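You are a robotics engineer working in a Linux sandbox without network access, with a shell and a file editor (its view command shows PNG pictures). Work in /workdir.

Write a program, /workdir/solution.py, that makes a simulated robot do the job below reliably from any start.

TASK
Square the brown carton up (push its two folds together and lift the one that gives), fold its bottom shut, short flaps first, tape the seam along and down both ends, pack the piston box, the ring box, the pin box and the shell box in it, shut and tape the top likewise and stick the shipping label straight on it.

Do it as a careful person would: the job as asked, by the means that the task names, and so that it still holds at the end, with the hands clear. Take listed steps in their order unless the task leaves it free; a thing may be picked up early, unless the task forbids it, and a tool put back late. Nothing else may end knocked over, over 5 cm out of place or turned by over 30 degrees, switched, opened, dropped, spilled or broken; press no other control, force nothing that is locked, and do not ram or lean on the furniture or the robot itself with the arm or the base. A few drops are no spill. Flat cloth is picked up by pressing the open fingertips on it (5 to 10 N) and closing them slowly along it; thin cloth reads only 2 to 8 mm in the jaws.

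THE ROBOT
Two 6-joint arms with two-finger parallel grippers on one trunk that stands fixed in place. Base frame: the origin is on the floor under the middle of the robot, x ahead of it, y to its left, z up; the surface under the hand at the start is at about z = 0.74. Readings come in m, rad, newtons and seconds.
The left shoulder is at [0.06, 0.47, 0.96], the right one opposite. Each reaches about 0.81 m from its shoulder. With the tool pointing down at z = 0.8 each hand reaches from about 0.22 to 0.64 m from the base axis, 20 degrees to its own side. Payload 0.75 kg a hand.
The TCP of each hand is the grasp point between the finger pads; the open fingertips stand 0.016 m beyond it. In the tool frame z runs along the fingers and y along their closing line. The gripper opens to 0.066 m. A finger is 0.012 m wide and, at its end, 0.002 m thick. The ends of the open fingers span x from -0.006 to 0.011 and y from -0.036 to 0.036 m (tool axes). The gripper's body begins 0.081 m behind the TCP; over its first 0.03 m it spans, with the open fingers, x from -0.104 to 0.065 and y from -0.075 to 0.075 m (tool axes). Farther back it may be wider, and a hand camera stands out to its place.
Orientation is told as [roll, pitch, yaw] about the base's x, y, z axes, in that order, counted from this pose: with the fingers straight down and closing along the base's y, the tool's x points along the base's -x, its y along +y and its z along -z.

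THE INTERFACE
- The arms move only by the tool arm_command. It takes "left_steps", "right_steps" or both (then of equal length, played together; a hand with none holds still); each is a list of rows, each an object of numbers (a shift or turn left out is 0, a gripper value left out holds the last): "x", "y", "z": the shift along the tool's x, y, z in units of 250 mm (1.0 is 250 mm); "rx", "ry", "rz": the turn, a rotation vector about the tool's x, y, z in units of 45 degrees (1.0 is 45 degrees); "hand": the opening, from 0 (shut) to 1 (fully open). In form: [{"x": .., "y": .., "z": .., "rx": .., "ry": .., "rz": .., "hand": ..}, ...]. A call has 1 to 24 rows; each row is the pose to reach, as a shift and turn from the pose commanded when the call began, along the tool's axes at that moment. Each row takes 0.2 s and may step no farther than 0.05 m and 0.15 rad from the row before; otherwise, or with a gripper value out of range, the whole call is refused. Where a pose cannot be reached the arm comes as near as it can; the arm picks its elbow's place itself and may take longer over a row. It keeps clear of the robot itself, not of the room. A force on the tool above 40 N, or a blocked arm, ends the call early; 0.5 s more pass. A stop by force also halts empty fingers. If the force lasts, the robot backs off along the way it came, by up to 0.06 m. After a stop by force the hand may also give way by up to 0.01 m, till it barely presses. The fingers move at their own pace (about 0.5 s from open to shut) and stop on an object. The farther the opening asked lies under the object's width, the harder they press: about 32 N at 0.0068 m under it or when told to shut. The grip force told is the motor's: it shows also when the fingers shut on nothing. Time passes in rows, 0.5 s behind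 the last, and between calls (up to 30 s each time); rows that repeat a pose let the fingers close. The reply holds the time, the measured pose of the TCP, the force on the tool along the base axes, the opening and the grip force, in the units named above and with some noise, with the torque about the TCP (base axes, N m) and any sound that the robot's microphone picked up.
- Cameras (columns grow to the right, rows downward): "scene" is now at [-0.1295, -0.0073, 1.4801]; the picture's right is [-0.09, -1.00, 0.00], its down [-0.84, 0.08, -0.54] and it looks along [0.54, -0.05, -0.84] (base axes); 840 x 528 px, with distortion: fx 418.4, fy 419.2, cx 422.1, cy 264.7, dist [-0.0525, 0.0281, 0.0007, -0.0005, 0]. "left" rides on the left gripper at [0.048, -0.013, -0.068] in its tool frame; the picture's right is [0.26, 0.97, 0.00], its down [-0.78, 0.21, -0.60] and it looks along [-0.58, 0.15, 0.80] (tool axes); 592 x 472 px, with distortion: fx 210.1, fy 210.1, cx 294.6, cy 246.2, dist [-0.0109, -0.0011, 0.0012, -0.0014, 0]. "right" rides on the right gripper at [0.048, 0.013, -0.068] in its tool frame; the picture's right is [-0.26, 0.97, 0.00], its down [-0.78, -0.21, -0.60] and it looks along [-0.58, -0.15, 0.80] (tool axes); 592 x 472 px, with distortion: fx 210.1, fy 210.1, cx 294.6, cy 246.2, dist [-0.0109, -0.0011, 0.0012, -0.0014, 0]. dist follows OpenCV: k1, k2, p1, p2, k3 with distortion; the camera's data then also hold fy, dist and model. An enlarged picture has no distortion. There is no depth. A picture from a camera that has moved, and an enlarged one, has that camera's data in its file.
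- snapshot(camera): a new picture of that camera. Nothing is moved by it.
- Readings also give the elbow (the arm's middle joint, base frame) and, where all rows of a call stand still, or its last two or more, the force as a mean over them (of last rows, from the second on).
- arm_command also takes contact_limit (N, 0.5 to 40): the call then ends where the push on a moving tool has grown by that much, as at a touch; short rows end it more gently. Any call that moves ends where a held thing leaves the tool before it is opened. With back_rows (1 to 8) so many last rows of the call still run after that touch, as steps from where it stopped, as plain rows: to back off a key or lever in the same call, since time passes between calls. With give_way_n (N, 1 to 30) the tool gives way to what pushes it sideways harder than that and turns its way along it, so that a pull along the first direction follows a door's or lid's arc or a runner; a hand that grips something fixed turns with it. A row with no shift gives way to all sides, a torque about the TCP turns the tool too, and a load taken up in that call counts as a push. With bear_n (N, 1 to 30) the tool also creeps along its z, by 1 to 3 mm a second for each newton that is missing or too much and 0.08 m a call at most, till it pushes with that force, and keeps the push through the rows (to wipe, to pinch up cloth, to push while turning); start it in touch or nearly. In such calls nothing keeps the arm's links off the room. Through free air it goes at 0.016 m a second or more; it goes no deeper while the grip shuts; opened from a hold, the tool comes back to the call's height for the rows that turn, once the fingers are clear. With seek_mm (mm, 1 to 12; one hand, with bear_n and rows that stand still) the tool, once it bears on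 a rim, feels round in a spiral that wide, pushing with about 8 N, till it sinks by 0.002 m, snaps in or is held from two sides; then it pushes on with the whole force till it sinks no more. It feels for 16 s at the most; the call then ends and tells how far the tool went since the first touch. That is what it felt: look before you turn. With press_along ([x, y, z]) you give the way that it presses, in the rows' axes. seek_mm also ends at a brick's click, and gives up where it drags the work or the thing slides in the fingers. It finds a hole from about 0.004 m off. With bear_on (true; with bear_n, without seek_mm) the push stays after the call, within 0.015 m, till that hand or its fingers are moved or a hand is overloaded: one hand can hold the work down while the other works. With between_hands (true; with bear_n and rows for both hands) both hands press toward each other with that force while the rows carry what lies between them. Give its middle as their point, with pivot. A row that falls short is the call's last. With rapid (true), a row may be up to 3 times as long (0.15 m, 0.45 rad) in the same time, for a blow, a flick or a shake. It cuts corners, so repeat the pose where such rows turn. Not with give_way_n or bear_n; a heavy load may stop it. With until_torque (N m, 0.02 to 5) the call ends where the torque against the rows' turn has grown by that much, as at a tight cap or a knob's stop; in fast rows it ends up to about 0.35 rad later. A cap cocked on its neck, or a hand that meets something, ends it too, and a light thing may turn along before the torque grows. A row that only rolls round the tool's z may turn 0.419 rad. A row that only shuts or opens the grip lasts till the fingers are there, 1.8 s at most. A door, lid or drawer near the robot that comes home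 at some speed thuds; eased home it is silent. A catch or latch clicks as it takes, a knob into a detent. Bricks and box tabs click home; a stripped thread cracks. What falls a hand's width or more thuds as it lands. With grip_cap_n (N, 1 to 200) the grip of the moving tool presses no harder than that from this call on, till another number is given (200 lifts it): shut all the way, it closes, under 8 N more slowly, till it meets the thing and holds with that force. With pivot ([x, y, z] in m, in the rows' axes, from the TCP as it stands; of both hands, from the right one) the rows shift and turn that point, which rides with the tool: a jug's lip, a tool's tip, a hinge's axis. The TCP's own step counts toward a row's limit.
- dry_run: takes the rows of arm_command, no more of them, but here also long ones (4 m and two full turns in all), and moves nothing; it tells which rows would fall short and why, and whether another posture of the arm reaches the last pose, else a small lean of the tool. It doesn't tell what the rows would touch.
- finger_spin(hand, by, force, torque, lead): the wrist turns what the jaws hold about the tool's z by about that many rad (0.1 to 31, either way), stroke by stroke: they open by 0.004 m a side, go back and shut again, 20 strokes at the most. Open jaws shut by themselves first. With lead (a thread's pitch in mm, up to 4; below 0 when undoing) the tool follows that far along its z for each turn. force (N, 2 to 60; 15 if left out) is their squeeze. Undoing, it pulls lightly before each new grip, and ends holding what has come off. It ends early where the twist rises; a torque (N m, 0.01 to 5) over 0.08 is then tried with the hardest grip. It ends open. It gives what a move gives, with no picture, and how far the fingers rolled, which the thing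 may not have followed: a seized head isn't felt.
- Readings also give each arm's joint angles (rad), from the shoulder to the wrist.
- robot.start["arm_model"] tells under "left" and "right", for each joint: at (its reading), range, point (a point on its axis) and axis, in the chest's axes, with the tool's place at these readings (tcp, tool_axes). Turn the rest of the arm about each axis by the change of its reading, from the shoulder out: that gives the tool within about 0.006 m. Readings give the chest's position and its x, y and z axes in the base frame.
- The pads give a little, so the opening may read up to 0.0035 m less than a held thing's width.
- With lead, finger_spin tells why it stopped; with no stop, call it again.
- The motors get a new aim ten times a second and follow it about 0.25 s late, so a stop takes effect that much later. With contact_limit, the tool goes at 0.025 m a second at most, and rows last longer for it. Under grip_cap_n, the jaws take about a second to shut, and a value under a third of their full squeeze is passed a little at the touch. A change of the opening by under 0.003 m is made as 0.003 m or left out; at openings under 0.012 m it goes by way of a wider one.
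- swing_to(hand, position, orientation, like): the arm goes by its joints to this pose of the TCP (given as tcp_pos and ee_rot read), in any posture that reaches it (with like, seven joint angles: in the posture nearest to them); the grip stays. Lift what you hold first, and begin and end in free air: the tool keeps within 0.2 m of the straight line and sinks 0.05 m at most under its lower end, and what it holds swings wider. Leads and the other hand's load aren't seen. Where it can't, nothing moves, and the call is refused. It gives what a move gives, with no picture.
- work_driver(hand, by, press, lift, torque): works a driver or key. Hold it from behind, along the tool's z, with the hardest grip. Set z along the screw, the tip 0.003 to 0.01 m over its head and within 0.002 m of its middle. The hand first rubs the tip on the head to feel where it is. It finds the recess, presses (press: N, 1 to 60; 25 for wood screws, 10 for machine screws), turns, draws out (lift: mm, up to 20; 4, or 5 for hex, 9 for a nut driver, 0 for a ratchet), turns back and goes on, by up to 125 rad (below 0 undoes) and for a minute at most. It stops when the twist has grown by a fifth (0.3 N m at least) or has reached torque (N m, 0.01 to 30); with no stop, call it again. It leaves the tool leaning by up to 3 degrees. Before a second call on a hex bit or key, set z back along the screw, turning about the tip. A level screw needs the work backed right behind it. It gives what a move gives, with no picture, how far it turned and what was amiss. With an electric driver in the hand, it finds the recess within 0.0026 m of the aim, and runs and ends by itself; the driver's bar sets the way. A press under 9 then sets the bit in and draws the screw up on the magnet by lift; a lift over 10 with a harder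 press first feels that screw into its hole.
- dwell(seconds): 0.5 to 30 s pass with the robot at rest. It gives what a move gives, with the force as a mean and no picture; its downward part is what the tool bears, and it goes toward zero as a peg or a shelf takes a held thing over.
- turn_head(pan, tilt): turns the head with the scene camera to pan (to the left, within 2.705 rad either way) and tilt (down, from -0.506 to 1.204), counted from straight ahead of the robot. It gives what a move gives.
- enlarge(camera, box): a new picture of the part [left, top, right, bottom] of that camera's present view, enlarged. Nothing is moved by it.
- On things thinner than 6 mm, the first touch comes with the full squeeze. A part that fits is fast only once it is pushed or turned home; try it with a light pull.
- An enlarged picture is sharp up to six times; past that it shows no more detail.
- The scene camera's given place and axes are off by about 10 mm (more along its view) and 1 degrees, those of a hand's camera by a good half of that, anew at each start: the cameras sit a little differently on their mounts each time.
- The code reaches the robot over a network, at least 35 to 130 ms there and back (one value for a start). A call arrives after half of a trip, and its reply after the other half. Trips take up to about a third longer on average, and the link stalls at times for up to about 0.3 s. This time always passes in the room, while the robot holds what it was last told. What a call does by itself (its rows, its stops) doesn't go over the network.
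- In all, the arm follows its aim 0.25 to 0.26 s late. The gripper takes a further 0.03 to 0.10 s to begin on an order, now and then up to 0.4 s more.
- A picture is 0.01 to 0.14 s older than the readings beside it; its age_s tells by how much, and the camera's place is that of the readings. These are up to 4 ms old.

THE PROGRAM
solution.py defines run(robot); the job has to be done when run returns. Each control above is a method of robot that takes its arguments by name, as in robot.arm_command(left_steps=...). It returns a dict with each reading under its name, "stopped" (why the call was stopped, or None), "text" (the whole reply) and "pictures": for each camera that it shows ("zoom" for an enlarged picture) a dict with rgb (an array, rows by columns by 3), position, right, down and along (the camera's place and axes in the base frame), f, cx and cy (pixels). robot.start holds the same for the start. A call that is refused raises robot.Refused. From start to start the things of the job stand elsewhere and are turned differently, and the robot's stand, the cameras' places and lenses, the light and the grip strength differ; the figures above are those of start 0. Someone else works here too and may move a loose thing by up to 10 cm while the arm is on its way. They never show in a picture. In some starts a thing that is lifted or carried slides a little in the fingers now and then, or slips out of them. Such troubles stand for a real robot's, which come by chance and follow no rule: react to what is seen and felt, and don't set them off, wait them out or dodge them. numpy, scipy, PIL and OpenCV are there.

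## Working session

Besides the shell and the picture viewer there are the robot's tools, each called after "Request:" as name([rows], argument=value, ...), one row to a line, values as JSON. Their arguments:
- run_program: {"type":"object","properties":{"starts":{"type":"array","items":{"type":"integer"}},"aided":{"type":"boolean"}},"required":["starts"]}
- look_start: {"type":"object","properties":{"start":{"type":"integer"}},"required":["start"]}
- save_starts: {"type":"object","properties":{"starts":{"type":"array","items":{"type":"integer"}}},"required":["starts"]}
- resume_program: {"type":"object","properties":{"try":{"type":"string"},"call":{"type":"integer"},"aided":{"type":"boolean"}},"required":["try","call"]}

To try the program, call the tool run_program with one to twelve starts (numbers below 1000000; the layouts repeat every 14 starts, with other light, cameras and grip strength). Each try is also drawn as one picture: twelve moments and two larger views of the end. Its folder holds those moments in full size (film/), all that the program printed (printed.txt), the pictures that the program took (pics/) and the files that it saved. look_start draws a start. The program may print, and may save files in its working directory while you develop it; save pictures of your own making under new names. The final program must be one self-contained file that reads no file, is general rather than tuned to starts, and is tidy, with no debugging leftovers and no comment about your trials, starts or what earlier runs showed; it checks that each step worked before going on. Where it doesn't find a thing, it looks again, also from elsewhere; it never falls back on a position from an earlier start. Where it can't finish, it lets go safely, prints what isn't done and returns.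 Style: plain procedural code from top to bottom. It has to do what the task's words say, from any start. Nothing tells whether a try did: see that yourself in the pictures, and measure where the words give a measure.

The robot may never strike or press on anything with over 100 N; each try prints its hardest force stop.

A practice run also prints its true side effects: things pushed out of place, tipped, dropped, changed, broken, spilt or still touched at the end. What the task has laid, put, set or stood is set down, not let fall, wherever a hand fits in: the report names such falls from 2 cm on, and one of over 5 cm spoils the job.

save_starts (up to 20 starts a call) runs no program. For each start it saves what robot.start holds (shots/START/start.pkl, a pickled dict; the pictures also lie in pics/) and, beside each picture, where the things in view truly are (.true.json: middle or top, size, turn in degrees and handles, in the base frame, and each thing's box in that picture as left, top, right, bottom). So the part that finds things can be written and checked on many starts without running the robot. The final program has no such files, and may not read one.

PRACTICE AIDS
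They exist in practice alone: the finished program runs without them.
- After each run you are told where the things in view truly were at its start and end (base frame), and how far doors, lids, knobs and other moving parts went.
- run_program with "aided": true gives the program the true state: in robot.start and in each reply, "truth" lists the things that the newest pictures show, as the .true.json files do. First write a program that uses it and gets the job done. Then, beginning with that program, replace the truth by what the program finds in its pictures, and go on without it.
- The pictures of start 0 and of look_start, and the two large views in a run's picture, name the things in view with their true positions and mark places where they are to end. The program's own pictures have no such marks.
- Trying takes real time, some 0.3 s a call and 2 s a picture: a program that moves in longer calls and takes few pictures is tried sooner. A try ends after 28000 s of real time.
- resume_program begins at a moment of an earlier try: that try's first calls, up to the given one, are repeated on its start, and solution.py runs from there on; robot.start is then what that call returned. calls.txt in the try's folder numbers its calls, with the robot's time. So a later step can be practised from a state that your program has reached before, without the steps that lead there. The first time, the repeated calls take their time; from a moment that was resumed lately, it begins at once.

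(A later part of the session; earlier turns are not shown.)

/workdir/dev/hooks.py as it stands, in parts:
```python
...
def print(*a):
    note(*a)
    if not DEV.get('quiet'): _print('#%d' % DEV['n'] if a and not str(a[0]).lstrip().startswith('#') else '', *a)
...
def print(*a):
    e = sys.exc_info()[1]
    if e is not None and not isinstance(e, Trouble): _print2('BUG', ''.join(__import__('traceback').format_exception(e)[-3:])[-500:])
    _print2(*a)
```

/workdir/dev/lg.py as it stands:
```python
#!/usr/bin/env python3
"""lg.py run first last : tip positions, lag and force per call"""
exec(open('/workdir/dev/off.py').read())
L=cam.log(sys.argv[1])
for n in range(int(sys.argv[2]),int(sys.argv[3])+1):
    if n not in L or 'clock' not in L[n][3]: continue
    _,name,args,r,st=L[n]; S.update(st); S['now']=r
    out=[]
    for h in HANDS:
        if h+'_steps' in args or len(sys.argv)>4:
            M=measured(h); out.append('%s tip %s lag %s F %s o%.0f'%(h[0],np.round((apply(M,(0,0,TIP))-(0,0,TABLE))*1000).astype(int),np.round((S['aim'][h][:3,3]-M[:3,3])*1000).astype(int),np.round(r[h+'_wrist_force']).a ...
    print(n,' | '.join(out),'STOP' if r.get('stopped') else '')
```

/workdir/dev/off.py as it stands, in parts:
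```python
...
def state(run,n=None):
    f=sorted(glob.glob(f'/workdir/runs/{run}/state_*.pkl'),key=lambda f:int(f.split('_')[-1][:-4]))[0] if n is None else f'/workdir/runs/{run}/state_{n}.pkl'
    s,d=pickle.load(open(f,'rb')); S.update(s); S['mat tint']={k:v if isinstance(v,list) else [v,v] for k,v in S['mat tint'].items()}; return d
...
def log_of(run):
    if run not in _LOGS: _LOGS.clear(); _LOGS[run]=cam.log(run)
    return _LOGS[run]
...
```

View /workdir/runs/069_start1009/film.png

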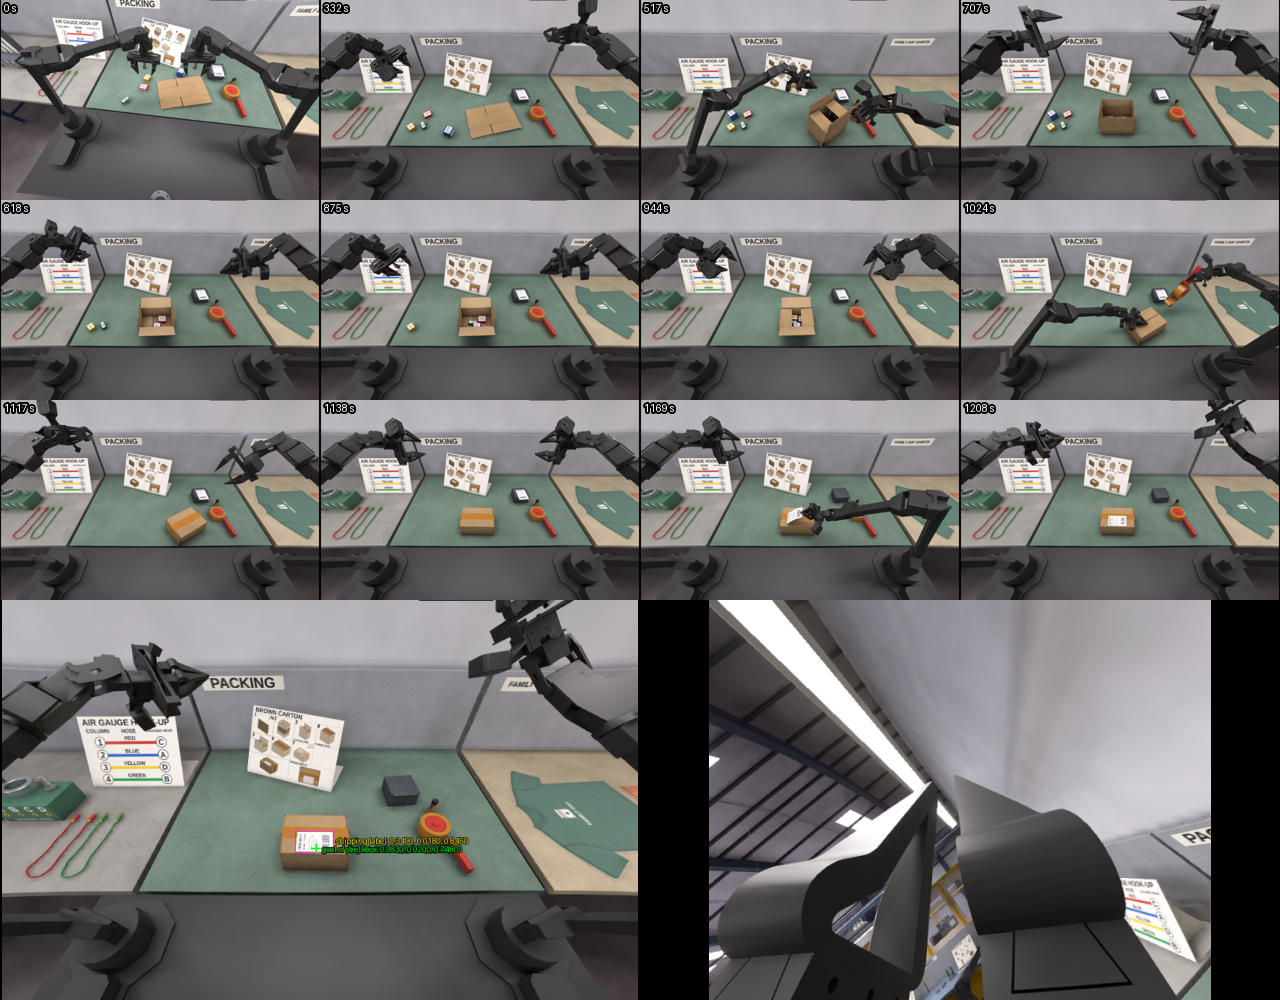

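```bash
cd /workdir && python dev/lg.py 069_start1009 474 486; cat > dev/t1.py <<'EOF'
exec(open('/workdir/dev/off.py').read())
run='069_start1009'; state(run); L=log_of(run)
for n in range(474,487):
    t=next((t for t in L[n][3].get('truth',[]) if t['name']=='pin box'),None); print(n,L[n][1],t and (t['centre'],t['yaw'],t.get('tilt')),end=' | ')
print()
run='069_start1052'; state(run); L=log_of(run)
for n in range(326,340):
    t=next((t for t in L[n][3].get('truth',[]) if t['name']=='brown carton'),None); print(n,L[n][1],len(L[n][2].get('right_steps',[])),t and (t['centre'][:2],t['yaw']),L[n][4]['q']['right'])
EOF
python dev/t1.py; grep -E "plan|MARK" runs/069_start1052/notes.txt | sed -n 3,9p
```

```text
474 l tip [364 401 235] lag [-1 -1 -1] F [0 0 1] o66 
475 l tip [364 400 113] lag [-2  0 -3] F [0 0 2] o66 
477 l tip [366 402  56] lag [-1  0 -1] F [0 0 1] o66 
479 l tip [354 400  54] lag [-1  1  1] F [ 4  0 -2] o66 
480 l tip [355 398  14] lag [-2  3 -4] F [-2 -1 15] o66 
481 l tip [356 397  14] lag [-4  6 -8] F [-3 -6 23] o66 
482 l tip [359 397  13] lag [-10  10 -11] F [1 0 0] o66 STOP
483 l tip [356 399  11] lag [-3  2 -1] F [ 3  0 -2] o66 
484 l tip [355 401  10] lag [-2  0  0] F [ 2 -1 -1] o0 
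485 l tip [356 400  11] lag [-2  1 -1] F [ 1 -1 -2] o66 
486 l tip [356 401 238] lag [-1 -1 -3] F [ 0  0 -3] o66 
474 arm_command ([0.373, 0.398, 0.752], -148.0, 0) | 475 arm_command ([0.373, 0.398, 0.752], -148.0, 0) | 476 snapshot ([0.373, 0.398, 0.752], -148.0, 0) | 477 arm_command ([0.366, 0.397, 0.752], -148.0, 0) | 478 snapshot ([0.353, 0.395, 0.752], -148.0, 0) | 479 arm_command ([0.309, 0.389, 0.752], -148.0, 0) | 480 arm_command ([0.308, 0.39, 0.753], -147.0, 4) | 481 arm_command ([0.309, 0.389, 0.753], -147.0, 7) | 482 arm_command ([0.309, 0.392, 0.752], -147.0, 0) | 483 arm_command ([0.309, 0.392, 0.752], -147.0, 0) | 484 arm_command ([0.309, 0.392, 0.752], -146.0, 0) | 485 arm_command ([0.296, 0.387, 0.752], -151.0, 0) | 486 arm_command ([0.296, 0.387, 0.752], -151.0, 0) | 
326 enlarge 0 ([0.461, 0.014], -92.0) [ 0.35  -0.35   1.6   -1.674 -0.815 -2.247]
327 snapshot 0 ([0.461, 0.014], -92.0) [ 0.35  -0.35   1.6   -1.674 -0.815 -2.247]
328 enlarge 0 ([0.461, 0.014], -92.0) [ 0.35  -0.35   1.6   -1.674 -0.815 -2.247]
329 arm_command 24 ([0.461, 0.014], -92.0) [ 0.765  0.665  0.965 -2.698 -1.123 -0.905]
330 arm_command 10 ([0.461, 0.014], -92.0) [ 0.765  0.665  0.965 -2.698 -1.123 -0.905]
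331 snapshot 0 ([0.461, 0.014], -92.0) [ 0.765  0.665  0.965 -2.698 -1.123 -0.905]
332 enlarge 0 ([0.461, 0.014], -92.0) [ 0.765  0.665  0.965 -2.698 -1.123 -0.905]
333 arm_command 6 ([0.461, 0.014], -92.0) [ 0.765  0.703  1.099 -2.653 -0.97  -0.994]
334 arm_command 16 ([0.462, 0.017], -90.0) [ 0.684  1.041  0.763 -2.626 -1.006 -1.077]
335 dwell 0 ([0.462, 0.017], -90.0) [ 0.684  1.041  0.763 -2.626 -1.006 -1.077]
336 arm_command 9 ([0.465, 0.01], -96.0) [ 0.667  0.898  0.637 -2.67  -1.222 -0.967]
337 arm_command 13 ([0.465, 0.01], -96.0) [ 0.35  -0.35   1.6   -2.67  -1.222 -0.967]
338 snapshot 0 ([0.465, 0.01], -96.0) [ 0.35  -0.35   1.6   -2.67  -1.222 -0.967]
339 enlarge 0 ([0.465, 0.01], -96.0) [ 0.35  -0.35   1.6   -2.67  -1.222 -0.967]
plan (0.424 0.020 -90) (0.384 0.020 -90) (0.395 -0.150 -49)
MARK 158 square_up  t=279
MARK 185 stand_up  t=332
MARK 203 shut_and_tape  t=356
MARK 292 tidy_gun  t=553
MARK 294 turn_over  t=553
MARK 326 spread_long_flaps  t=604
```

```bash
cd /workdir && wc -l src/*.py && cat src/a_motion.py
```

```text
  401 src/a_motion.py
  628 src/b_vision.py
  146 src/c_paths.py
  501 src/d_steps.py
  251 src/e_tape.py
  107 src/f_pack.py
  101 src/g_label.py
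   41 src/h_run.py
 2176 total
"""Erect, tape, pack, shut and label a carton with two soft arms."""
import itertools

import cv2
import numpy as np
from scipy.spatial.transform import Rotation

HANDS = ('left', 'right')
SIDE = {'left': -1.0, 'right': 1.0}
TABLE = 0.74
DOWN = np.diag([-1.0, 1.0, -1.0])
TIP = 0.016
OPEN = 0.066
UPPER_ARM, ARM_OFFSET, FOREARM, HAND_LENGTH = 0.3059, 0.1970, 0.3, 0.1998
JOINT_RANGE = np.array([[-3.05, 3.05], [-1.81, 1.22], [0.4, 2.85], [-3.05, 3.05], [-1.83, 2.19], [-3.05, 3.05]])
PARKED = np.array([0.35, -0.35, 1.6])
# Degrees that each joint yields per newton metre, and degrees that friction holds it back.
OWN_SAG = np.array([0.0, 0.179, 0.07, 0.39, 0.162, 0.0])
LOAD_SAG = np.array([0.35, 0.25, 0.25, 0.7, 0.35, 3.0])
LINK_FLEX = np.array([0.0, 0.02, 0.0, 0.15, 0.15, 0.0])
JOINT_FRICTION = np.array([0.174, 0.31, 0.12, 0.2, 0.25, 0.18])
GEAR_FRICTION = np.array([0.0, 0.096, 0.068, 0.005, 0.036, 0.0])
SHOULDER_STRENGTH = 12.2
NO_LOAD = (0.0, np.zeros(3))

S = {}


class Trouble(Exception):
    """A step that did not work."""


# A picture that shows something unforeseen can also make the arithmetic on it fail.
MISHAPS = (Trouble, ArithmeticError, LookupError, TypeError, ValueError, cv2.error)


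# ---------------------------------------------------------------- geometry

def vec(*a):
    return np.array(a, float)


def unit(v):
    return np.asarray(v, float) / np.linalg.norm(v)


def cos(degrees):
    return np.cos(np.radians(degrees))


def sin(degrees):
    return np.sin(np.radians(degrees))


def wrap(degrees, period=360):
    return (degrees + period / 2) % period - period / 2


def rot(axis, degrees):
    axis = np.eye(3)['xyz'.index(axis)] if isinstance(axis, str) else unit(axis)
    return cv2.Rodrigues(axis * np.radians(degrees))[0]


def pose(p=(0, 0, 0), R=None):
    T = np.eye(4)
    T[:3, 3] = p
    if R is not None:
        T[:3, :3] = R
    return T


def nudge(v):
    return pose(v[:3], cv2.Rodrigues(np.array(v[3:6], float))[0])


def spot(x, y, yaw, height=0.0):
    return pose((x, y, TABLE + height), rot('z', yaw))


def heading(v):
    return np.degrees(np.arctan2(v[1], v[0]))


def inv(T):
    return pose(-T[:3, :3].T @ T[:3, 3], T[:3, :3].T)


def apply(T, P):
    return np.asarray(P, float) @ T[:3, :3].T + T[:3, 3]


def shifted(T, d):
    return pose(T[:3, 3] + d, T[:3, :3])


def raised(T, height):
    return shifted(T, (0, 0, height))


def turn_between(A, B):
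    return Rotation.from_matrix(A[:3, :3].T @ B[:3, :3]).as_rotvec()


def blend(A, B, t):
    return pose(A[:3, 3] + t * (B[:3, 3] - A[:3, 3]), A[:3, :3] @ cv2.Rodrigues(t * turn_between(A, B))[0])


def axes(z, y=None, x=None):
    z = unit(z)
    y = unit(np.cross(z, np.cross(y, z) if x is None else x))
    return np.c_[np.cross(y, z), y, z]


def at_tip(p, R):
    return pose(np.asarray(p, float) - R[:, 2] * TIP, R)


# ---------------------------------------------------------------- the arms' model

def shoulder(hand):
    return vec(0.06, -0.47 * SIDE[hand], 0.96)


def forward(hand, q):
    s, d = SIDE[hand], np.degrees(q)
    turned = rot('z', s * d[0])
    elbow = shoulder(hand) + turned @ rot('y', d[1] + np.degrees(ARM_OFFSET))[:, 2] * UPPER_ARM
    forearm = turned @ rot('y', d[1] + d[2])
    R = forearm @ rot('z', s * d[3]) @ rot('y', d[4]) @ rot('z', s * d[5])
    return pose(elbow + forearm[:, 2] * FOREARM + R[:, 2] * HAND_LENGTH, R)


def solve(hand, T, wrist):
    """Joint angles for a tool pose, with the wrist bent one way (1) or the other (-1); None if out of reach."""
    s = SIDE[hand]
    w = T[:3, 3] - T[:3, 2] * HAND_LENGTH - shoulder(hand)
    c = (w @ w - UPPER_ARM ** 2 - FOREARM ** 2) / (2 * UPPER_ARM * FOREARM)
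    if abs(c) > 1:
        return None
    bend, turn = np.arccos(c), np.arctan2(w[1], w[0])
    upper = np.arctan2(np.hypot(w[0], w[1]), w[2]) - np.arctan2(FOREARM * np.sin(bend), UPPER_ARM + FOREARM * c)
    M = (rot('z', np.degrees(turn)) @ rot('y', np.degrees(upper + bend))).T @ T[:3, :3]
    return vec(s * turn, upper - ARM_OFFSET, bend + ARM_OFFSET, s * np.arctan2(wrist * M[1, 2], wrist * M[0, 2]),
               wrist * np.arccos(np.clip(M[2, 2], -1, 1)), s * np.arctan2(wrist * M[2, 1], -wrist * M[2, 0]))


def weight_torques(hand, q, load=NO_LOAD):
    """The torques on the joints from the arm's own weight and from its load."""
    def energy(q):
        T = forward(hand, q)
        own = 2.0 * UPPER_ARM * np.cos(q[1] + ARM_OFFSET) + 1.66 * FOREARM * np.cos(q[1] + q[2]) + 0.108 * T[2, 2]
        return 9.81 * vec(own, load[0] * apply(T, load[1])[2])

    return ((np.array([energy(q + d) for d in 1e-4 * np.eye(6)]) - energy(q)) / 1e-4).T


def read_joints(hand):
    return np.delete(S['now'][hand + '_joint angles'], 2)


def joints(hand):
    """The true posture: the motors' readings with their offsets and the links' flex."""
    q = read_joints(hand)
    return q + S['offset'][hand] - np.radians(LINK_FLEX * weight_torques(hand, q, S['load'][hand]).sum(0))


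def measured(hand):
    return forward(hand, joints(hand))


def lead(hand, q):
    """The pose to command so that the soft arm comes to the posture q, which becomes its aim."""
    S['way'][hand] = np.clip(S['way'][hand] + (q - S['q'][hand]) / 0.002, -1, 1)
    S['q'][hand], S['aim'][hand] = q, forward(hand, q)
    own, load = weight_torques(hand, q, S['load'][hand])
    friction = 0.9 * S['way'][hand] * (JOINT_FRICTION + GEAR_FRICTION * np.abs(own + load))
    lag = OWN_SAG * own + LOAD_SAG * load + LINK_FLEX * (own + load) + friction
    return forward(hand, q - S['offset'][hand] + np.radians(lag))


def pressing(hand, T, force, point):
    """The aim at which the soft arm, held at T by what it touches, pushes with this force at this point."""
    q = solve(hand, T, np.sign(S['q'][hand][4]))
    if q is None:
        raise Trouble('the %s arm cannot reach' % hand)
    local = apply(inv(T), point)
    torque = np.array([(apply(forward(hand, q + d), local) - point) @ force for d in 1e-4 * np.eye(6)]) / 1e-4
    return forward(hand, q + np.radians(LOAD_SAG * torque))


def best_posture(hand, path):
    """The posture at the path's first pose from which all of it can be followed, and its room to the joint limits."""
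    poses = path[:1]
    for A, B in zip(path, path[1:]):
        n = int(np.ceil(row_count(A, B, 0.2, 1.0)))
        poses += [blend(A, B, (k + 1) / n) for k in range(n)]
    best = (None, -9.0)
    for wrist in (np.sign(S['q'][hand][4]), -np.sign(S['q'][hand][4])):
        qs = [solve(hand, T, wrist) for T in poses]
        if any(q is None for q in qs):
            break
        qs = np.unwrap(qs, axis=0)
        low, high = JOINT_RANGE.T + S['offset'][hand]
        room = min((qs - low).min(), (high - qs).min(), 0.9 - np.abs(np.diff(qs, axis=0)).max(initial=0))
        if room > best[1] and best[1] < 0.15:
            best = (qs[0], room)
    return best


def gripper_points(width):
    """Points on the outside of the fingers, the rail, the two cameras and the wrist, in tool axes."""
    half = width / 2
    sections = [((-0.002, 0.009), half + 0.002, TIP), ((-0.011, 0.015), half + 0.012, -0.01),
                ((-0.018, 0.021), half + 0.02, -0.032), ((-0.027, 0.027), min(0.075, half + 0.03), -0.055),
                ((-0.025, 0.025), 0.075, -0.081), ((-0.025, 0.025), 0.04, -0.081), ((-0.025, 0.025), 0.075, -0.104),
                ((0.04, 0.064), 0.03, -0.068), ((0.04, 0.064), 0.03, -0.1), ((-0.104, -0.065), 0.025, -0.1),
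                ((-0.112, -0.06), 0.025, -0.145), ((-0.035, 0.035), 0.035, -0.17), ((-0.035, 0.035), 0.04, -0.23)]
    return np.array([(x, s * y, z) for xs, y, z in sections for x in xs for s in (-1, 0, 1) if s or z < -0.06])


def distance_to(points, solid):
    """How far the nearest of these points is from a solid, which is a pose and three half sizes."""
    d = np.abs(apply(inv(solid[0]), points)) - solid[1]
    return (np.linalg.norm(np.maximum(d, 0), axis=1) + np.minimum(d.max(1), 0)).min()


def clearance(path, width, solids=()):
    """The least gap between the gripper on this path and the solids, the robot itself and the table."""
    local = gripper_points(width)
    points = np.vstack([apply(T, local) for T in path])
    robot = [(pose((-0.325, 0, 0.536)), vec(0.5, 1.0, 0.3))] + [(pose(shoulder(hand)), vec(0.09, 0.1, 0.13)) for hand in HANDS]
    body = points[np.tile(local[:, 2] < -0.02, len(path))]
    return min([body[:, 2].min() - TABLE] + [distance_to(points, solid) for solid in (*robot, *solids)])


def margin(hand, path, width=OPEN, solids=()):
    """How comfortable a path is: 1 with ample room for the joints and the gripper, below 0 if it cannot be done."""
    gap = clearance(path, width, solids) / 0.015
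    return gap if gap < 0 else min(1.0, gap, best_posture(hand, path)[1] / 0.15)


def choose(options, score):
    """The first of the options that is comfortable, else the best that can be done at all."""
    best, best_score = None, 0.0
    for option in options:
        value = score(option)
        if value > best_score + 0.05:
            best, best_score = option, value
        if best_score > 0.95:
            break
    if best is None:
        raise Trouble('no free way for the arms')
    return best


# ---------------------------------------------------------------- moving

def call(name, **args):
    try:
        reply = getattr(S['robot'], name)(**args)
    except S['robot'].Refused as refusal:
        halted()
        raise Trouble('%s was refused: %s' % (name, refusal)) from refusal
    if 'clock' in reply:
        S['now'] = reply
    S['heard'] += ' '.join(line for line in reply['text'].split('\n') if 'heard' in line)
    return reply


def halted():
    """At the start and after a stop, the command of each arm is about the pose that it reads."""
    S['adrift'] = set(HANDS)
    for hand in HANDS:
        turn = Rotation.from_euler('xyz', S['now'][hand + '_ee_rot']).as_matrix()
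        S['sent'][hand] = pose(S['now'][hand + '_tcp_pos'], turn @ DOWN)
        S['q'][hand], S['aim'][hand] = joints(hand), measured(hand)


def row_count(A, B, speed, turn):
    return max(np.linalg.norm(B[:3, 3] - A[:3, 3]) / speed, np.linalg.norm(turn_between(A, B)) / turn) / 0.2


def play(paths, grips=None, **options):
    """Lead the arms through rows of postures, 24 to a call. Returns why they stopped, or None."""
    rows = {hand: [] for hand in paths}
    last = {hand: S['sent'][hand] for hand in paths}
    for postures in zip(*paths.values()):
        to = {hand: lead(hand, q) for hand, q in zip(paths, postures)}
        n = max(1, int(np.ceil(max(row_count(last[hand], to[hand], 0.24, 0.72) for hand in paths))))
        for hand in paths:
            rows[hand] += [blend(last[hand], to[hand], (k + 1) / n) for k in range(n)]
        last = to
    for first in range(0, len(rows[hand]), 24):
        args = {hand + '_steps': [] for hand in paths}
        for hand in paths:
            for T in rows[hand][first:first + 24]:
                d = inv(S['sent'][hand]) @ T
                values = np.r_[d[:3, 3] / 0.25, turn_between(np.eye(4), d) / (np.pi / 4)]
                row = dict(zip(('x', 'y', 'z', 'rx', 'ry', 'rz'), values.tolist()))
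                if grips and hand in grips:
                    row['hand'] = float(np.clip(grips[hand] / OPEN, 0, 1))
                args[hand + '_steps'].append(row)
            S['sent'][hand] = T
        reply = call('arm_command', **args, **options)
        stopped = reply['stopped'] or ('a pose was out of reach' if 'out of reach' in reply['text'] else None)
        if stopped:
            halted()
            return stopped
    return None


def move(goals, speed=0.15, grips=None, turn=0.5, **options):
    """Straight moves through the given poses, all hands in step. Returns why they stopped, or None."""
    goals = {hand: goal if isinstance(goal, list) else [goal] for hand, goal in goals.items()}
    last = {hand: S['aim'][hand] for hand in goals}
    paths = {hand: [S['q'][hand]] for hand in goals}
    for i in range(max(len(goal) for goal in goals.values())):
        to = {hand: goal[min(i, len(goal) - 1)] for hand, goal in goals.items()}
        n = max(1, int(np.ceil(max(row_count(last[hand], to[hand], speed, turn) for hand in goals))))
        for hand, path in paths.items():
            for k in range(n):
                q = solve(hand, blend(last[hand], to[hand], (k + 1) / n), np.sign(path[-1][4]))
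                if q is None:
                    raise Trouble('the %s arm cannot reach' % hand)
                path.append(np.unwrap([path[-1], q], axis=0)[1])
        last = to
    return play({hand: path[1:] for hand, path in paths.items()}, grips, **options)


def swing(goals, speed=0.22, grips=None):
    """Move through the given postures along straight lines in joint space, all hands in step."""
    paths = {}
    for hand, postures in goals.items():
        path = [S['q'][hand]]
        for q in np.atleast_2d(postures):
            line = [forward(hand, between) for between in np.linspace(path[-1], q, 7)]
            n = sum(row_count(A, B, speed, 0.65) for A, B in zip(line, line[1:]))
            n = max(1, int(np.ceil(max(n, np.abs(q - path[-1]).max() / 0.16))))
            path += list(np.linspace(path[-1], q, n + 1)[1:])
        paths[hand] = path[1:]
    n = max(len(path) for path in paths.values())
    stopped = play({hand: path + path[-1:] * (n - len(path)) for hand, path in paths.items()}, grips)
    for hand in goals:
        if not stopped and (hand in S['adrift'] or np.abs(joints(hand) - S['q'][hand]).max() > 0.15):
            anchor(hand)
    return stopped


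def anchor(hand):
    """Tell the arm its aim and posture in absolute terms, since rows only count from the last command."""
    T = lead(hand, S['q'][hand])
    call('swing_to', hand=hand, position=T[:3, 3].tolist(), like=np.insert(S['q'][hand], 2, 0.0).tolist(),
         orientation=Rotation.from_matrix(T[:3, :3] @ DOWN).as_euler('xyz').tolist())
    S['sent'][hand] = T
    S['adrift'].discard(hand)


def parking(q):
    return np.r_[PARKED, q[3:]]


def parked(hand):
    return np.abs(S['q'][hand][:3] - PARKED).max() < 0.05


def park(*hands):
    """Take the hands up and aside, out of the head camera's way."""
    away = [hand for hand in hands or HANDS if not parked(hand)]
    if away:
        swing({hand: parking(S['q'][hand]) for hand in away})


def route(hand, q):
    """Postures that lead to q: directly if the gripper keeps its height, else by way of the parking place."""
    now = S['q'][hand]
    points = gripper_points(OPEN)
    for postures in ([q], [parking(q), q], [parking(now), q]):
        line = np.vstack([np.linspace(a, b, 9) for a, b in zip([now] + postures, postures)])
        lows = [apply(forward(hand, between), points)[:, 2].min() for between in line]
        if min(lows) > min(lows[0], lows[-1], TABLE + 0.28) - 0.01:
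            return postures
    return [parking(now), parking(q), q]


def goto(paths, grips=None):
    """Bring each hand to the first pose of its path, in a posture from which it can follow the rest."""
    goals = {}
    for hand, path in paths.items():
        q, room = best_posture(hand, path)
        if room < 0:
            raise Trouble('the %s arm cannot reach' % hand)
        goals[hand] = route(hand, q)
    if swing(goals, grips=grips):
        raise Trouble('a hand met something on its way')


def squeeze(widths, **options):
    """Work the grippers while the arms stand still."""
    rows = {hand + '_steps': [{'hand': float(np.clip(width / OPEN, 0, 1))}] * 4 for hand, width in widths.items()}
    if call('arm_command', **rows, **options)['stopped']:
        halted()
```

```bash
cd /workdir && cat src/d_steps.py
```

```text
# ---------------------------------------------------------------- planning the bench

ROLLS = (0, 180)
SKEWS = (0, 20, 35, 48, 56)


def obstacles(*without):
    return [solid for name, solids in S['things'].items() if name not in without for solid in solids]


def corners(solid):
    return apply(solid[0], list(itertools.product(*[(-half, 0, half) for half in solid[1]])))


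def gap_between(solid, others):
    return min([1.0] + [min(distance_to(corners(solid), other), distance_to(corners(other), solid)) for other in others])


def flat_solid(F):
    return F @ pose((WIDTH / 2, 0, 0)), vec((LENGTH + WIDTH) / 2, LONG_WALL / 2 + FLAP, 0.012)


def standing_solid(C, H):
    return raised(C, H / 2), vec(END, WIDTH / 2 + CARD, H / 2)


def best_path(hand, paths, width=OPEN, solids=None):
    solids = obstacles() if solids is None else solids
    return choose(paths, lambda path: margin(hand, path, width, solids))


def holding_paths(keys):
    return {hand: best_path(hand, [carry_path(hand, keys, roll) for roll in ROLLS]) for hand in HANDS}


def seam_margin(C, H, start, skew, solids):
    path = long_flap_path('left', C, H, start, skew, 0) + [presser(C, y, H, skew) for y in (-0.016, 0.05)]
    return margin('left', path, 0, solids)


def near_flap_paths(C, H, start):
    return [long_flap_path('right', C, H, start, skew, roll) for skew in SKEWS for roll in ROLLS]


def strength_margin(guns, hold):
    """How easily the right shoulder bears the tape gun at these poses."""
    postures = [solve('right', G @ hold, 1) for G in guns]
    if any(q is None for q in postures):
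        return -1.0
    load = (GUN_MASS, apply(inv(hold), GUN_CENTRE))
    return (SHOULDER_STRENGTH + min(weight_torques('right', q, load)[:, 1].sum() for q in postures)) / 0.7


def rolling_margins(C, H):
    course = [rolling_gun(C, *step[:4]) for leg in tape_course(H) for step in leg]
    yield strength_margin([course[0], course[-6]], gun_hold(48))
    for droop in (56, 44):
        yield margin('right', [G @ gun_hold(droop) for G in course], 0.02, S['things']['feeder'])


def taping_margins(C):
    """How comfortably each thing can be done that shuts and tapes a carton at C, from below 0 to 1."""
    solids = obstacles(*BOXES)
    yield (min(on_mat(p) for p in corners(standing_solid(C, 0))) + 0.05) / 0.03
    yield gap_between((C @ pose((0.21, 0, 0.1)), vec(0.11, 0.026, 0.1)), S['things']['feeder']) / 0.025
    yield gap_between(standing_solid(C, ON_FLAPS), solids) / 0.06
    for H, start in ((ON_FLAPS, -15), (ON_BOTTOM, -80)):
        yield from rolling_margins(shifted(C, (0, 0.008, 0)), H)
        yield max(seam_margin(shifted(C, (0, -0.008, 0)), H, start, skew, solids) for skew in SKEWS[:-1])
        yield max(margin('right', path, 0, solids) for path in near_flap_paths(shifted(C, (-0.012, 0, 0)), H, start - 8))
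        for hand in HANDS:
            yield max(margin(hand, carry_path(hand, sliding(C, C, H)[:1], roll), OPEN, solids) for roll in ROLLS)


def taping_margin(C):
    least = 1.0
    for value in taping_margins(C):
        least = min(least, value)
        if least <= 0:
            break
    return least


def see_gun():
    G = search('tape gun', find_gun)
    S['things']['gun'] = gun_solids(G)
    return G


def see_label():
    L = search('shipping label', find_label)
    S['things']['feeder'] = feeder_solids(L)
    return L


def survey():
    S['gun home'] = see_gun()
    see_label()
    for name in BOXES:
        see_box(name)


def taping_place():
    places = [spot(x, y, yaw) for x in np.arange(0.32, 0.42, 0.015) for y in np.arange(-0.21, 0, 0.015)
              for yaw in range(-31, -59, -3)]
    places.sort(key=lambda C: abs(C[0, 3] - 0.36) + abs(C[1, 3] + 0.15) + abs(heading(C[:3, 0]) + 46) / 300)
    return choose(places, taping_margin)


def plan_bench(F):
    """Choose where the carton is opened, where it is turned and packed, and where it is taped."""
    front = 0.5 - on_mat((0.5, -0.1))
    S['taping'] = taping_place()
    S['packing'] = spot(max(0.38, front + 0.1), 0.02, -90)
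    places = [spot(x, y, -90) for x in max(0.38, front + 0.115) + vec(0, 0.025) for y in (0.02, -0.02, 0.06, 0.1, 0.14)]
    places.sort(key=lambda A: abs(A[1, 3] - 0.02) + 0.3 * np.linalg.norm(A[:2, 3] - F[:2, 3]))
    S['opening'] = choose(places, lambda A: min(
        gap_between(flat_solid(A), obstacles(*BOXES)) / 0.04,
        clearance(opening_paths(A)['right'], OPEN, obstacles(*BOXES)) / 0.012, 1.0))


def work_zones(F):
    """Where no box may stand while the carton is handled."""
    sweep = [flat_solid(blend(F, S['opening'], t)) for t in np.linspace(0, 1, 5)]
    return [(T, half + 0.025) for T, half in sweep] + [
        (S['opening'] @ pose((0.05, 0, 0)), vec(0.33, 0.06, 0.1)), (S['packing'], vec(0.14, 0.17, 0.1)),
        (S['packing'], vec(0.33, 0.05, 0.1)), (S['taping'] @ pose((0.09, 0, 0)), vec(0.26, 0.14, 0.1))]


# ---------------------------------------------------------------- steps that are common

def settle(hand, T):
    """Come to a pose in spite of the joints' friction. Returns the shift that the aim needed."""
    for _ in range(3):
        miss = T[:3, 3] - measured(hand)[:3, 3]
        if np.linalg.norm(miss) > 0.002:
            move({hand: shifted(S['aim'][hand], np.clip(miss, -0.01, 0.01))}, 0.05)
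    return S['aim'][hand][:3, 3] - T[:3, 3]


def advance(goals, speed, grips=None, **options):
    stopped = move(goals, speed, grips, **options)
    if stopped:
        raise Trouble('the arms were stopped: %s' % stopped)


def pushing(hand, T, force):
    return pressing(hand, T, force, apply(T, (0, 0, TIP)))


def opening_of(hand):
    return S['now'][hand + '_opening']


def moved(A, B, distance=0.004, degrees=3):
    return np.linalg.norm(A[:2, 3] - B[:2, 3]) > distance or abs(wrap(heading(A[:3, 0]) - heading(B[:3, 0]), 180)) > degrees


def way_out(hand):
    """Back along the fingers and up, as far as the arm can follow."""
    T = measured(hand)
    height = 0.42 if S['held'] == (hand, put_gun_back) else 0.27
    back, rise = shifted(T, -0.025 * T[:3, 2]), np.clip(TABLE + height - T[2, 3], 0.04, 0.2)
    for path in ([back, raised(back, rise)], [back, raised(back, rise / 2)], [raised(T, rise / 2)], [back]):
        q, room = best_posture(hand, [T] + path)
        if room > -0.02 and q[4] * S['q'][hand][4] > 0:
            return path
    return [T]


def withdraw():
    """Lift the hands clear of whatever they are at, put back what they hold and park them."""
    ways = {hand: way_out(hand) for hand in HANDS if not parked(hand)}
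    if ways:
        move(ways, 0.08)
    if S['held']:
        S['held'][1](*S['held'][2:])
    S['load'] = dict.fromkeys(HANDS, NO_LOAD)
    park()


def persist(step, *args):
    """Do a step, and do it again from a fresh look if it did not work."""
    for attempt in range(4):
        try:
            if attempt:
                withdraw()
            return step(*args)
        except MISHAPS as trouble:
            print('%s: %s' % (step.__name__.replace('_', ' '), trouble))
    raise Trouble('%s failed four times' % step.__name__.replace('_', ' '))


def lose(hand, name):
    S['load'][hand], S['held'] = NO_LOAD, None
    S['dropped'].add(name)
    raise Trouble('the %s slipped out' % name)


# ---------------------------------------------------------------- boxes

def box_hold(half, tilt, turn):
    """A tool pose in a box's frame, near its top and tilted about the closing line."""
    tips = max(half[2] - max(0.014, 0.7 * half[2]), 0.004 + 0.009 * abs(sin(tilt)) - half[2])
    return pose((0, 0, tips + TIP * cos(tilt)), rot('z', turn) @ rot('y', tilt) @ DOWN) @ pose((-0.004, 0, 0))


def box_holds(half, tilts):
    """Holds of a box from its four sides, each with the width between the jaws."""
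    return [(box_hold(half, tilt, turn), 2 * half[int(turn % 180 == 0)]) for tilt in tilts for turn in (0, 90, 180, 270)]


def aloft(hand, T):
    """A pose over T and higher than the carton, leaning toward the shoulder if it is far from that."""
    way = (T[:3, 3] - shoulder(hand)) * (1, 1, 0)
    lean = np.interp(np.linalg.norm(way), (0.4, 0.6), (0, 25)) * max(0, -T[2, 2]) ** 4
    return pose((*T[:2, 3], TABLE + 0.25), rot(np.cross(way, (0, 0, 1)), lean) @ T[:3, :3])


def backed(T, distance):
    """The pose drawn back along the fingers and a little upward."""
    return shifted(T, distance * unit(vec(0, 0, 0.3) - T[:3, 2]))


def from_above(hand, T):
    return [aloft(hand, backed(T, 0.1)), backed(T, 0.1), T]


def see_box(name):
    S['things'][name] = [search(name, find_box, name)]
    return S['things'][name][0]


def sighted(hand, name, B, half):
    """The pose of the box that was at B, as the hand's camera sees it now."""
    view = look(hand)
    seen = box_from_above(view, name, B, half)
    if seen is None:
        seen, size = fit_box(view, name, B[:3, 3], 0.03) or (None, None)
        if seen is None or abs(size[2] - half[2]) > 0.001:
            raise Trouble('the %s is no longer where it was' % name)
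    turn = wrap(heading(seen[:3, 0]) - heading(B[:3, 0]), 90 if abs(half[0] - half[1]) < 0.001 else 180)
    if abs(turn) > 20 or np.linalg.norm(seen[:3, 3] - B[:3, 3]) > 0.03:
        raise Trouble('the %s was moved' % name)
    return pose(seen[:3, 3], rot('z', turn) @ B[:3, :3])


def pick_box(hand, name, hold, width):
    """Look at the box from just above, grip it and lift it."""
    B, half = S['things'][name][0]
    goto({hand: from_above(hand, B @ hold)}, {hand: OPEN})
    for distance in (0.1, 0.045):
        advance({hand: backed(B @ hold, distance)}, 0.15)
        B = sighted(hand, name, B, half)
    path, above = from_above(hand, B @ hold), backed(B @ hold, 0.045)
    advance({hand: above}, 0.06)
    advance({hand: shifted(path[-1], settle(hand, above))}, 0.025, contact_limit=22)
    settle(hand, path[-1])
    squeeze({hand: 0})
    if abs(opening_of(hand) + 0.0015 - width) > 0.004:
        squeeze({hand: OPEN})
        raise Trouble('the grip missed the %s' % name)
    S['load'][hand] = (0.1, np.zeros(3))
    S['held'] = (hand, put_box, hand, name, path, width)
    advance({hand: path[-2::-1]}, 0.12)


def put_box(hand, name, path, width):
    """Carry the held box to the path's first pose, lower it along the rest until it rests, let go and rise."""
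    def check_held():
        if opening_of(hand) < width - 0.006:
            lose(hand, name)

    check_held()
    goto({hand: path})
    check_held()
    above = raised(path[-1], 0.02)
    advance({hand: path[1:-1] + [raised(path[-1], 0.06)]}, 0.08)
    check_held()
    if all(move({hand: above}, 0.025, contact_limit=15) for _ in range(2)):
        print('the %s rests on something' % name)
    else:
        move({hand: shifted(path[-1], settle(hand, above))}, 0.025, contact_limit=15)
    S['load'][hand], S['held'] = NO_LOAD, None
    squeeze({hand: width + 0.007})
    advance({hand: [raised(S['aim'][hand], 0.03)] + path[-2:0:-1]}, 0.08)


def left_reach(point):
    return np.linalg.norm(point[:2] - shoulder('left')[:2])


def free_spots(name, zones, taken):
    """Places for a box, the best first: out of the work zones and near the left hand, else merely vacant."""
    others = obstacles(name)
    spots = []
    for x, y in itertools.product(np.arange(0.27, 0.66, 0.02), np.arange(-0.1, 0.6, 0.02)):
        point = vec(x, y, TABLE)
        if on_mat(point) > 0.045 and min(distance_to([point], solid) for solid in others + taken) > 0.06:
            aside = min([1.0] + [distance_to([point], zone) for zone in zones]) > 0.045 and left_reach(point) < 0.67
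            spots.append((np.hypot(x - 0.38, y - 0.38) + (0 if aside else 1), x, y))
    return [place[1:] for place in sorted(spots)]


def shifting_plan(name, zones, taken):
    """A hand, a hold, its width and a pose that bring the box to the best spot that can be reached."""
    B, half = S['things'][name][0]
    solids, spots, best = obstacles(name), free_spots(name, zones, taken), None
    for hand in HANDS:
        for hold, width in box_holds(half, (0, 15, -15, 30, -30, 45, -45, 57, -57)):
            if margin(hand, from_above(hand, B @ hold), OPEN, solids) > 0.4:
                for rank, (x, y) in enumerate(spots[:None if best is None else best[0]]):
                    lean = heading(vec(x, y, 0) - shoulder(hand)) - heading(hold[:3, 2] + 0.01 * hold[:3, 0])
                    targets = [spot(x, y, lean + turn, half[2]) for turn in (0, 45, -45)]
                    targets = [T for T in targets if solve(hand, raised(T @ hold, 0.1), 1) is not None
                               and margin(hand, from_above(hand, T @ hold), OPEN, solids) > 0.6]
                    if targets:
                        best = (rank, hand, hold, width, targets[0])
                        break
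    if best is None:
        raise Trouble('no hand can fetch the %s' % name)
    return best[1:]


def shift_box(name, zones, taken):
    see_box(name)
    hand, hold, width, target = shifting_plan(name, zones, taken)
    pick_box(hand, name, hold, width)
    path = from_above(hand, target @ hold)
    put_box(hand, name, path, width)
    advance({hand: path[0]}, 0.15)
    park(hand)
    see_box(name)


def in_the_way(name, zones):
    solid = S['things'][name][0]
    return gap_between(solid, zones) < 0 or left_reach(solid[0][:3, 3]) > 0.68


def clear_bench():
    """Move the boxes out of the work zones, to where the left hand can take them later."""
    survey()
    F = see_flat()
    plan_bench(F)
    zones = work_zones(F)
    for _ in range(10):
        names = [name for name in BOXES if in_the_way(name, zones)]
        if not names:
            return
        nearest = min(names, key=lambda name: left_reach(S['things'][name][0][0][:3, 3]))
        persist(shift_box, nearest, zones, [flat_solid(F)])
    raise Trouble('there is no room for the boxes')


# ---------------------------------------------------------------- erecting the carton

UPRIGHT, SPREAD, SHUT = (0, 0, 0, 0), (-60, 0, -60, 0), (90, 90, 90, 90)
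FLAP_STATES = (UPRIGHT, SPREAD, SHUT, (0, 95, 0, 95), (-60, 95, -60, 95), (45, 95, 45, 95))


def see_flat():
    return spot(*search('flat carton', find_flat))


def check_unmoved(now, before):
    """Hands in the picture can mislead the fit, so each alarm in a row takes a larger shift than the last."""
    S['alarms'] += 1
    if now is not None and moved(now, before, 0.008 * S['alarms'], 4 * S['alarms']):
        raise Trouble('the carton was moved')
    S['alarms'] = 0


def check_place(finder, where):
    """With the hands about to touch the carton, make sure that it is still where it was seen."""
    now = finder(look())
    check_unmoved(None if now is None else spot(*now[:3]), where)


def place_flat():
    """Draw the flat carton to where it is opened."""
    for _ in range(5):
        F = see_flat()
        if not moved(F, S['opening'], 0.02, 6) and F[1, 0] < 0:
            return
        goal = blend(F, S['opening'], min(1.0, 1.0 / np.linalg.norm(turn_between(F, S['opening']))))
        paths = {hand: best_path(hand, [dragging_path(hand, F, goal, tilt, roll) for tilt in (0, 12, 25) for roll in (90, 0, 180)], 0)
                 for hand in HANDS}
        goto(paths, dict.fromkeys(HANDS, 0))
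        check_place(find_flat, F)
        advance({hand: raised(paths[hand][1], 0.01) for hand in HANDS}, 0.1)
        advance({hand: [pushing(hand, T, vec(0, 0, -6)) for T in paths[hand][1:-1]] for hand in HANDS}, 0.06)
        advance({hand: paths[hand][-1] for hand in HANDS}, 0.1)
        park()
    raise Trouble('the flat carton does not follow the fingers')


def square_up():
    """Push the folds together, raise the one that gives and bend the tube past square so that it stays open."""
    place_flat()
    F = see_flat()
    paths = opening_paths(F)
    goto(paths, {'left': 0, 'right': OPEN})
    check_place(find_flat, F)
    advance({hand: raised(paths[hand][1], 0.02) for hand in HANDS}, 0.1)
    advance({hand: raised(paths[hand][1], -0.004) for hand in HANDS}, 0.04)
    for hand in HANDS:
        level = measured(hand)[2, 3] - paths[hand][1][2, 3]
        paths[hand] = [raised(T, level) for T in paths[hand]]
        for k, push in enumerate((0, 0, 8, 18, 20, 22, 22, 12, 8, 6, 4, 3, 2) if hand == 'left' else (0, 0, 8, 18, 20, 22, 22)):
            paths[hand][k] = pushing(hand, paths[hand][k], -SIDE[hand] * push * F[:3, 0] - (0, 0, 2))
    advance({hand: paths[hand][2:7] for hand in HANDS}, 0.03)
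    advance({hand: paths[hand][7:17] for hand in HANDS}, 0.06)
    advance({hand: paths[hand][17:] for hand in HANDS}, 0.12)
    park()
    if search('opened carton', find_lying)[3] < 68:
        raise Trouble('the carton did not stay open')


def carry(paths, force):
    """Hold the carton between the hands with this force along their paths."""
    held = {hand: [] for hand in HANDS}
    for left, right in zip(paths['left'][2:-2], paths['right'][2:-2]):
        for hand, T in zip(HANDS, (left, right)):
            held[hand].append(pushing(hand, T, -SIDE[hand] * force * unit(right[:3, 3] - left[:3, 3])))
    advance({hand: paths[hand][1] for hand in HANDS}, 0.1)
    advance({hand: held[hand][0] for hand in HANDS}, 0.04)
    advance({hand: held[hand][1:-1] for hand in HANDS}, 0.07, turn=0.4)
    advance({hand: [held[hand][-1], paths[hand][-2]] for hand in HANDS}, 0.04)
    advance({hand: paths[hand][-1] for hand in HANDS}, 0.1)
    park()


def stand_up():
    """Tip the lying tube up on its top flaps, so that its bottom faces upward."""
    S.update(rim=ON_FLAPS, flaps=UPRIGHT, carton=S['packing'])
    if find_lying(look()) is not None or not stands(ON_FLAPS, UPRIGHT):
        x, y, yaw, shear = search('opened carton', find_lying)
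        A = spot(x, y, yaw) @ pose((WIDTH / 2 * cos(shear), 0, 0))
        paths = holding_paths(standing_up(A, S['packing']))
        goto(paths, dict.fromkeys(HANDS, 0.06))
        check_place(find_lying, spot(x, y, yaw))
        carry(paths, 5)
        if find_lying(look()) is not None:
            raise Trouble('the carton still lies')
        see_standing()


def stands(H, flaps):
    return find_standing(look(), H, S['carton'], [flaps]) is not None


def see_standing():
    """The frame of the standing carton, turned by half a turn if need be so that x points to the right."""
    C, angles, S['shear'] = search('standing carton', find_standing, S['rim'], S['carton'], [S['flaps'], *FLAP_STATES])
    if C[:2, 0] @ (0.4, -1) < 0:
        C, angles = C @ pose(R=rot('z', 180)), np.roll(angles, 2)
    S['carton'], S['long flaps'] = C, angles[[0, 2]]
    return C


def check_standing():
    """With the hands about to touch the carton, make sure that it still stands where it was seen."""
    now = find_standing(look(), S['rim'], S['carton'], [S['flaps'], *FLAP_STATES])
    check_unmoved(now and now[0], S['carton'])


def slide(goal):
    """Slide the standing carton to a place between both hands."""
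    for _ in range(3):
        C = see_standing()
        if not moved(C, goal, 0.015, 4) and abs(S['shear'] - 90) < 5:
            return C
        paths = holding_paths(sliding(C, goal, S['rim']))
        goto(paths, dict.fromkeys(HANDS, 0.06))
        check_standing()
        carry(paths, 5 if S['rim'] == ON_FLAPS else 11)
        S['carton'] = goal
    raise Trouble('the carton does not come to its place')


def fold_short_flaps():
    """Lay both short flaps over and pinch each against its wall, so that it stays down."""
    C = see_standing()
    if moved(C, S['packing'], 0.04, 12) or abs(S['shear'] - 90) > 8:
        C = slide(S['packing'])
    paths = {hand: best_path(hand, [short_flap_path(hand, C, S['rim'], roll) for roll in ROLLS]) for hand in HANDS}
    goto(paths, dict.fromkeys(HANDS, OPEN))
    check_standing()
    advance({hand: paths[hand][1:] for hand in HANDS}, 0.06)
    squeeze(dict.fromkeys(HANDS, 0.014))
    call('dwell', seconds=2)
    pinched = all(opening_of(hand) < 0.02 for hand in HANDS)
    squeeze(dict.fromkeys(HANDS, OPEN))
    advance({hand: [paths[hand][-2], raised(paths[hand][-2], 0.12)] for hand in HANDS}, 0.06)
    park()
    S['flaps'] = (S['flaps'][0], 95, S['flaps'][2], 95)
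    if not pinched:
        raise Trouble('a short flap was not pinched')
```

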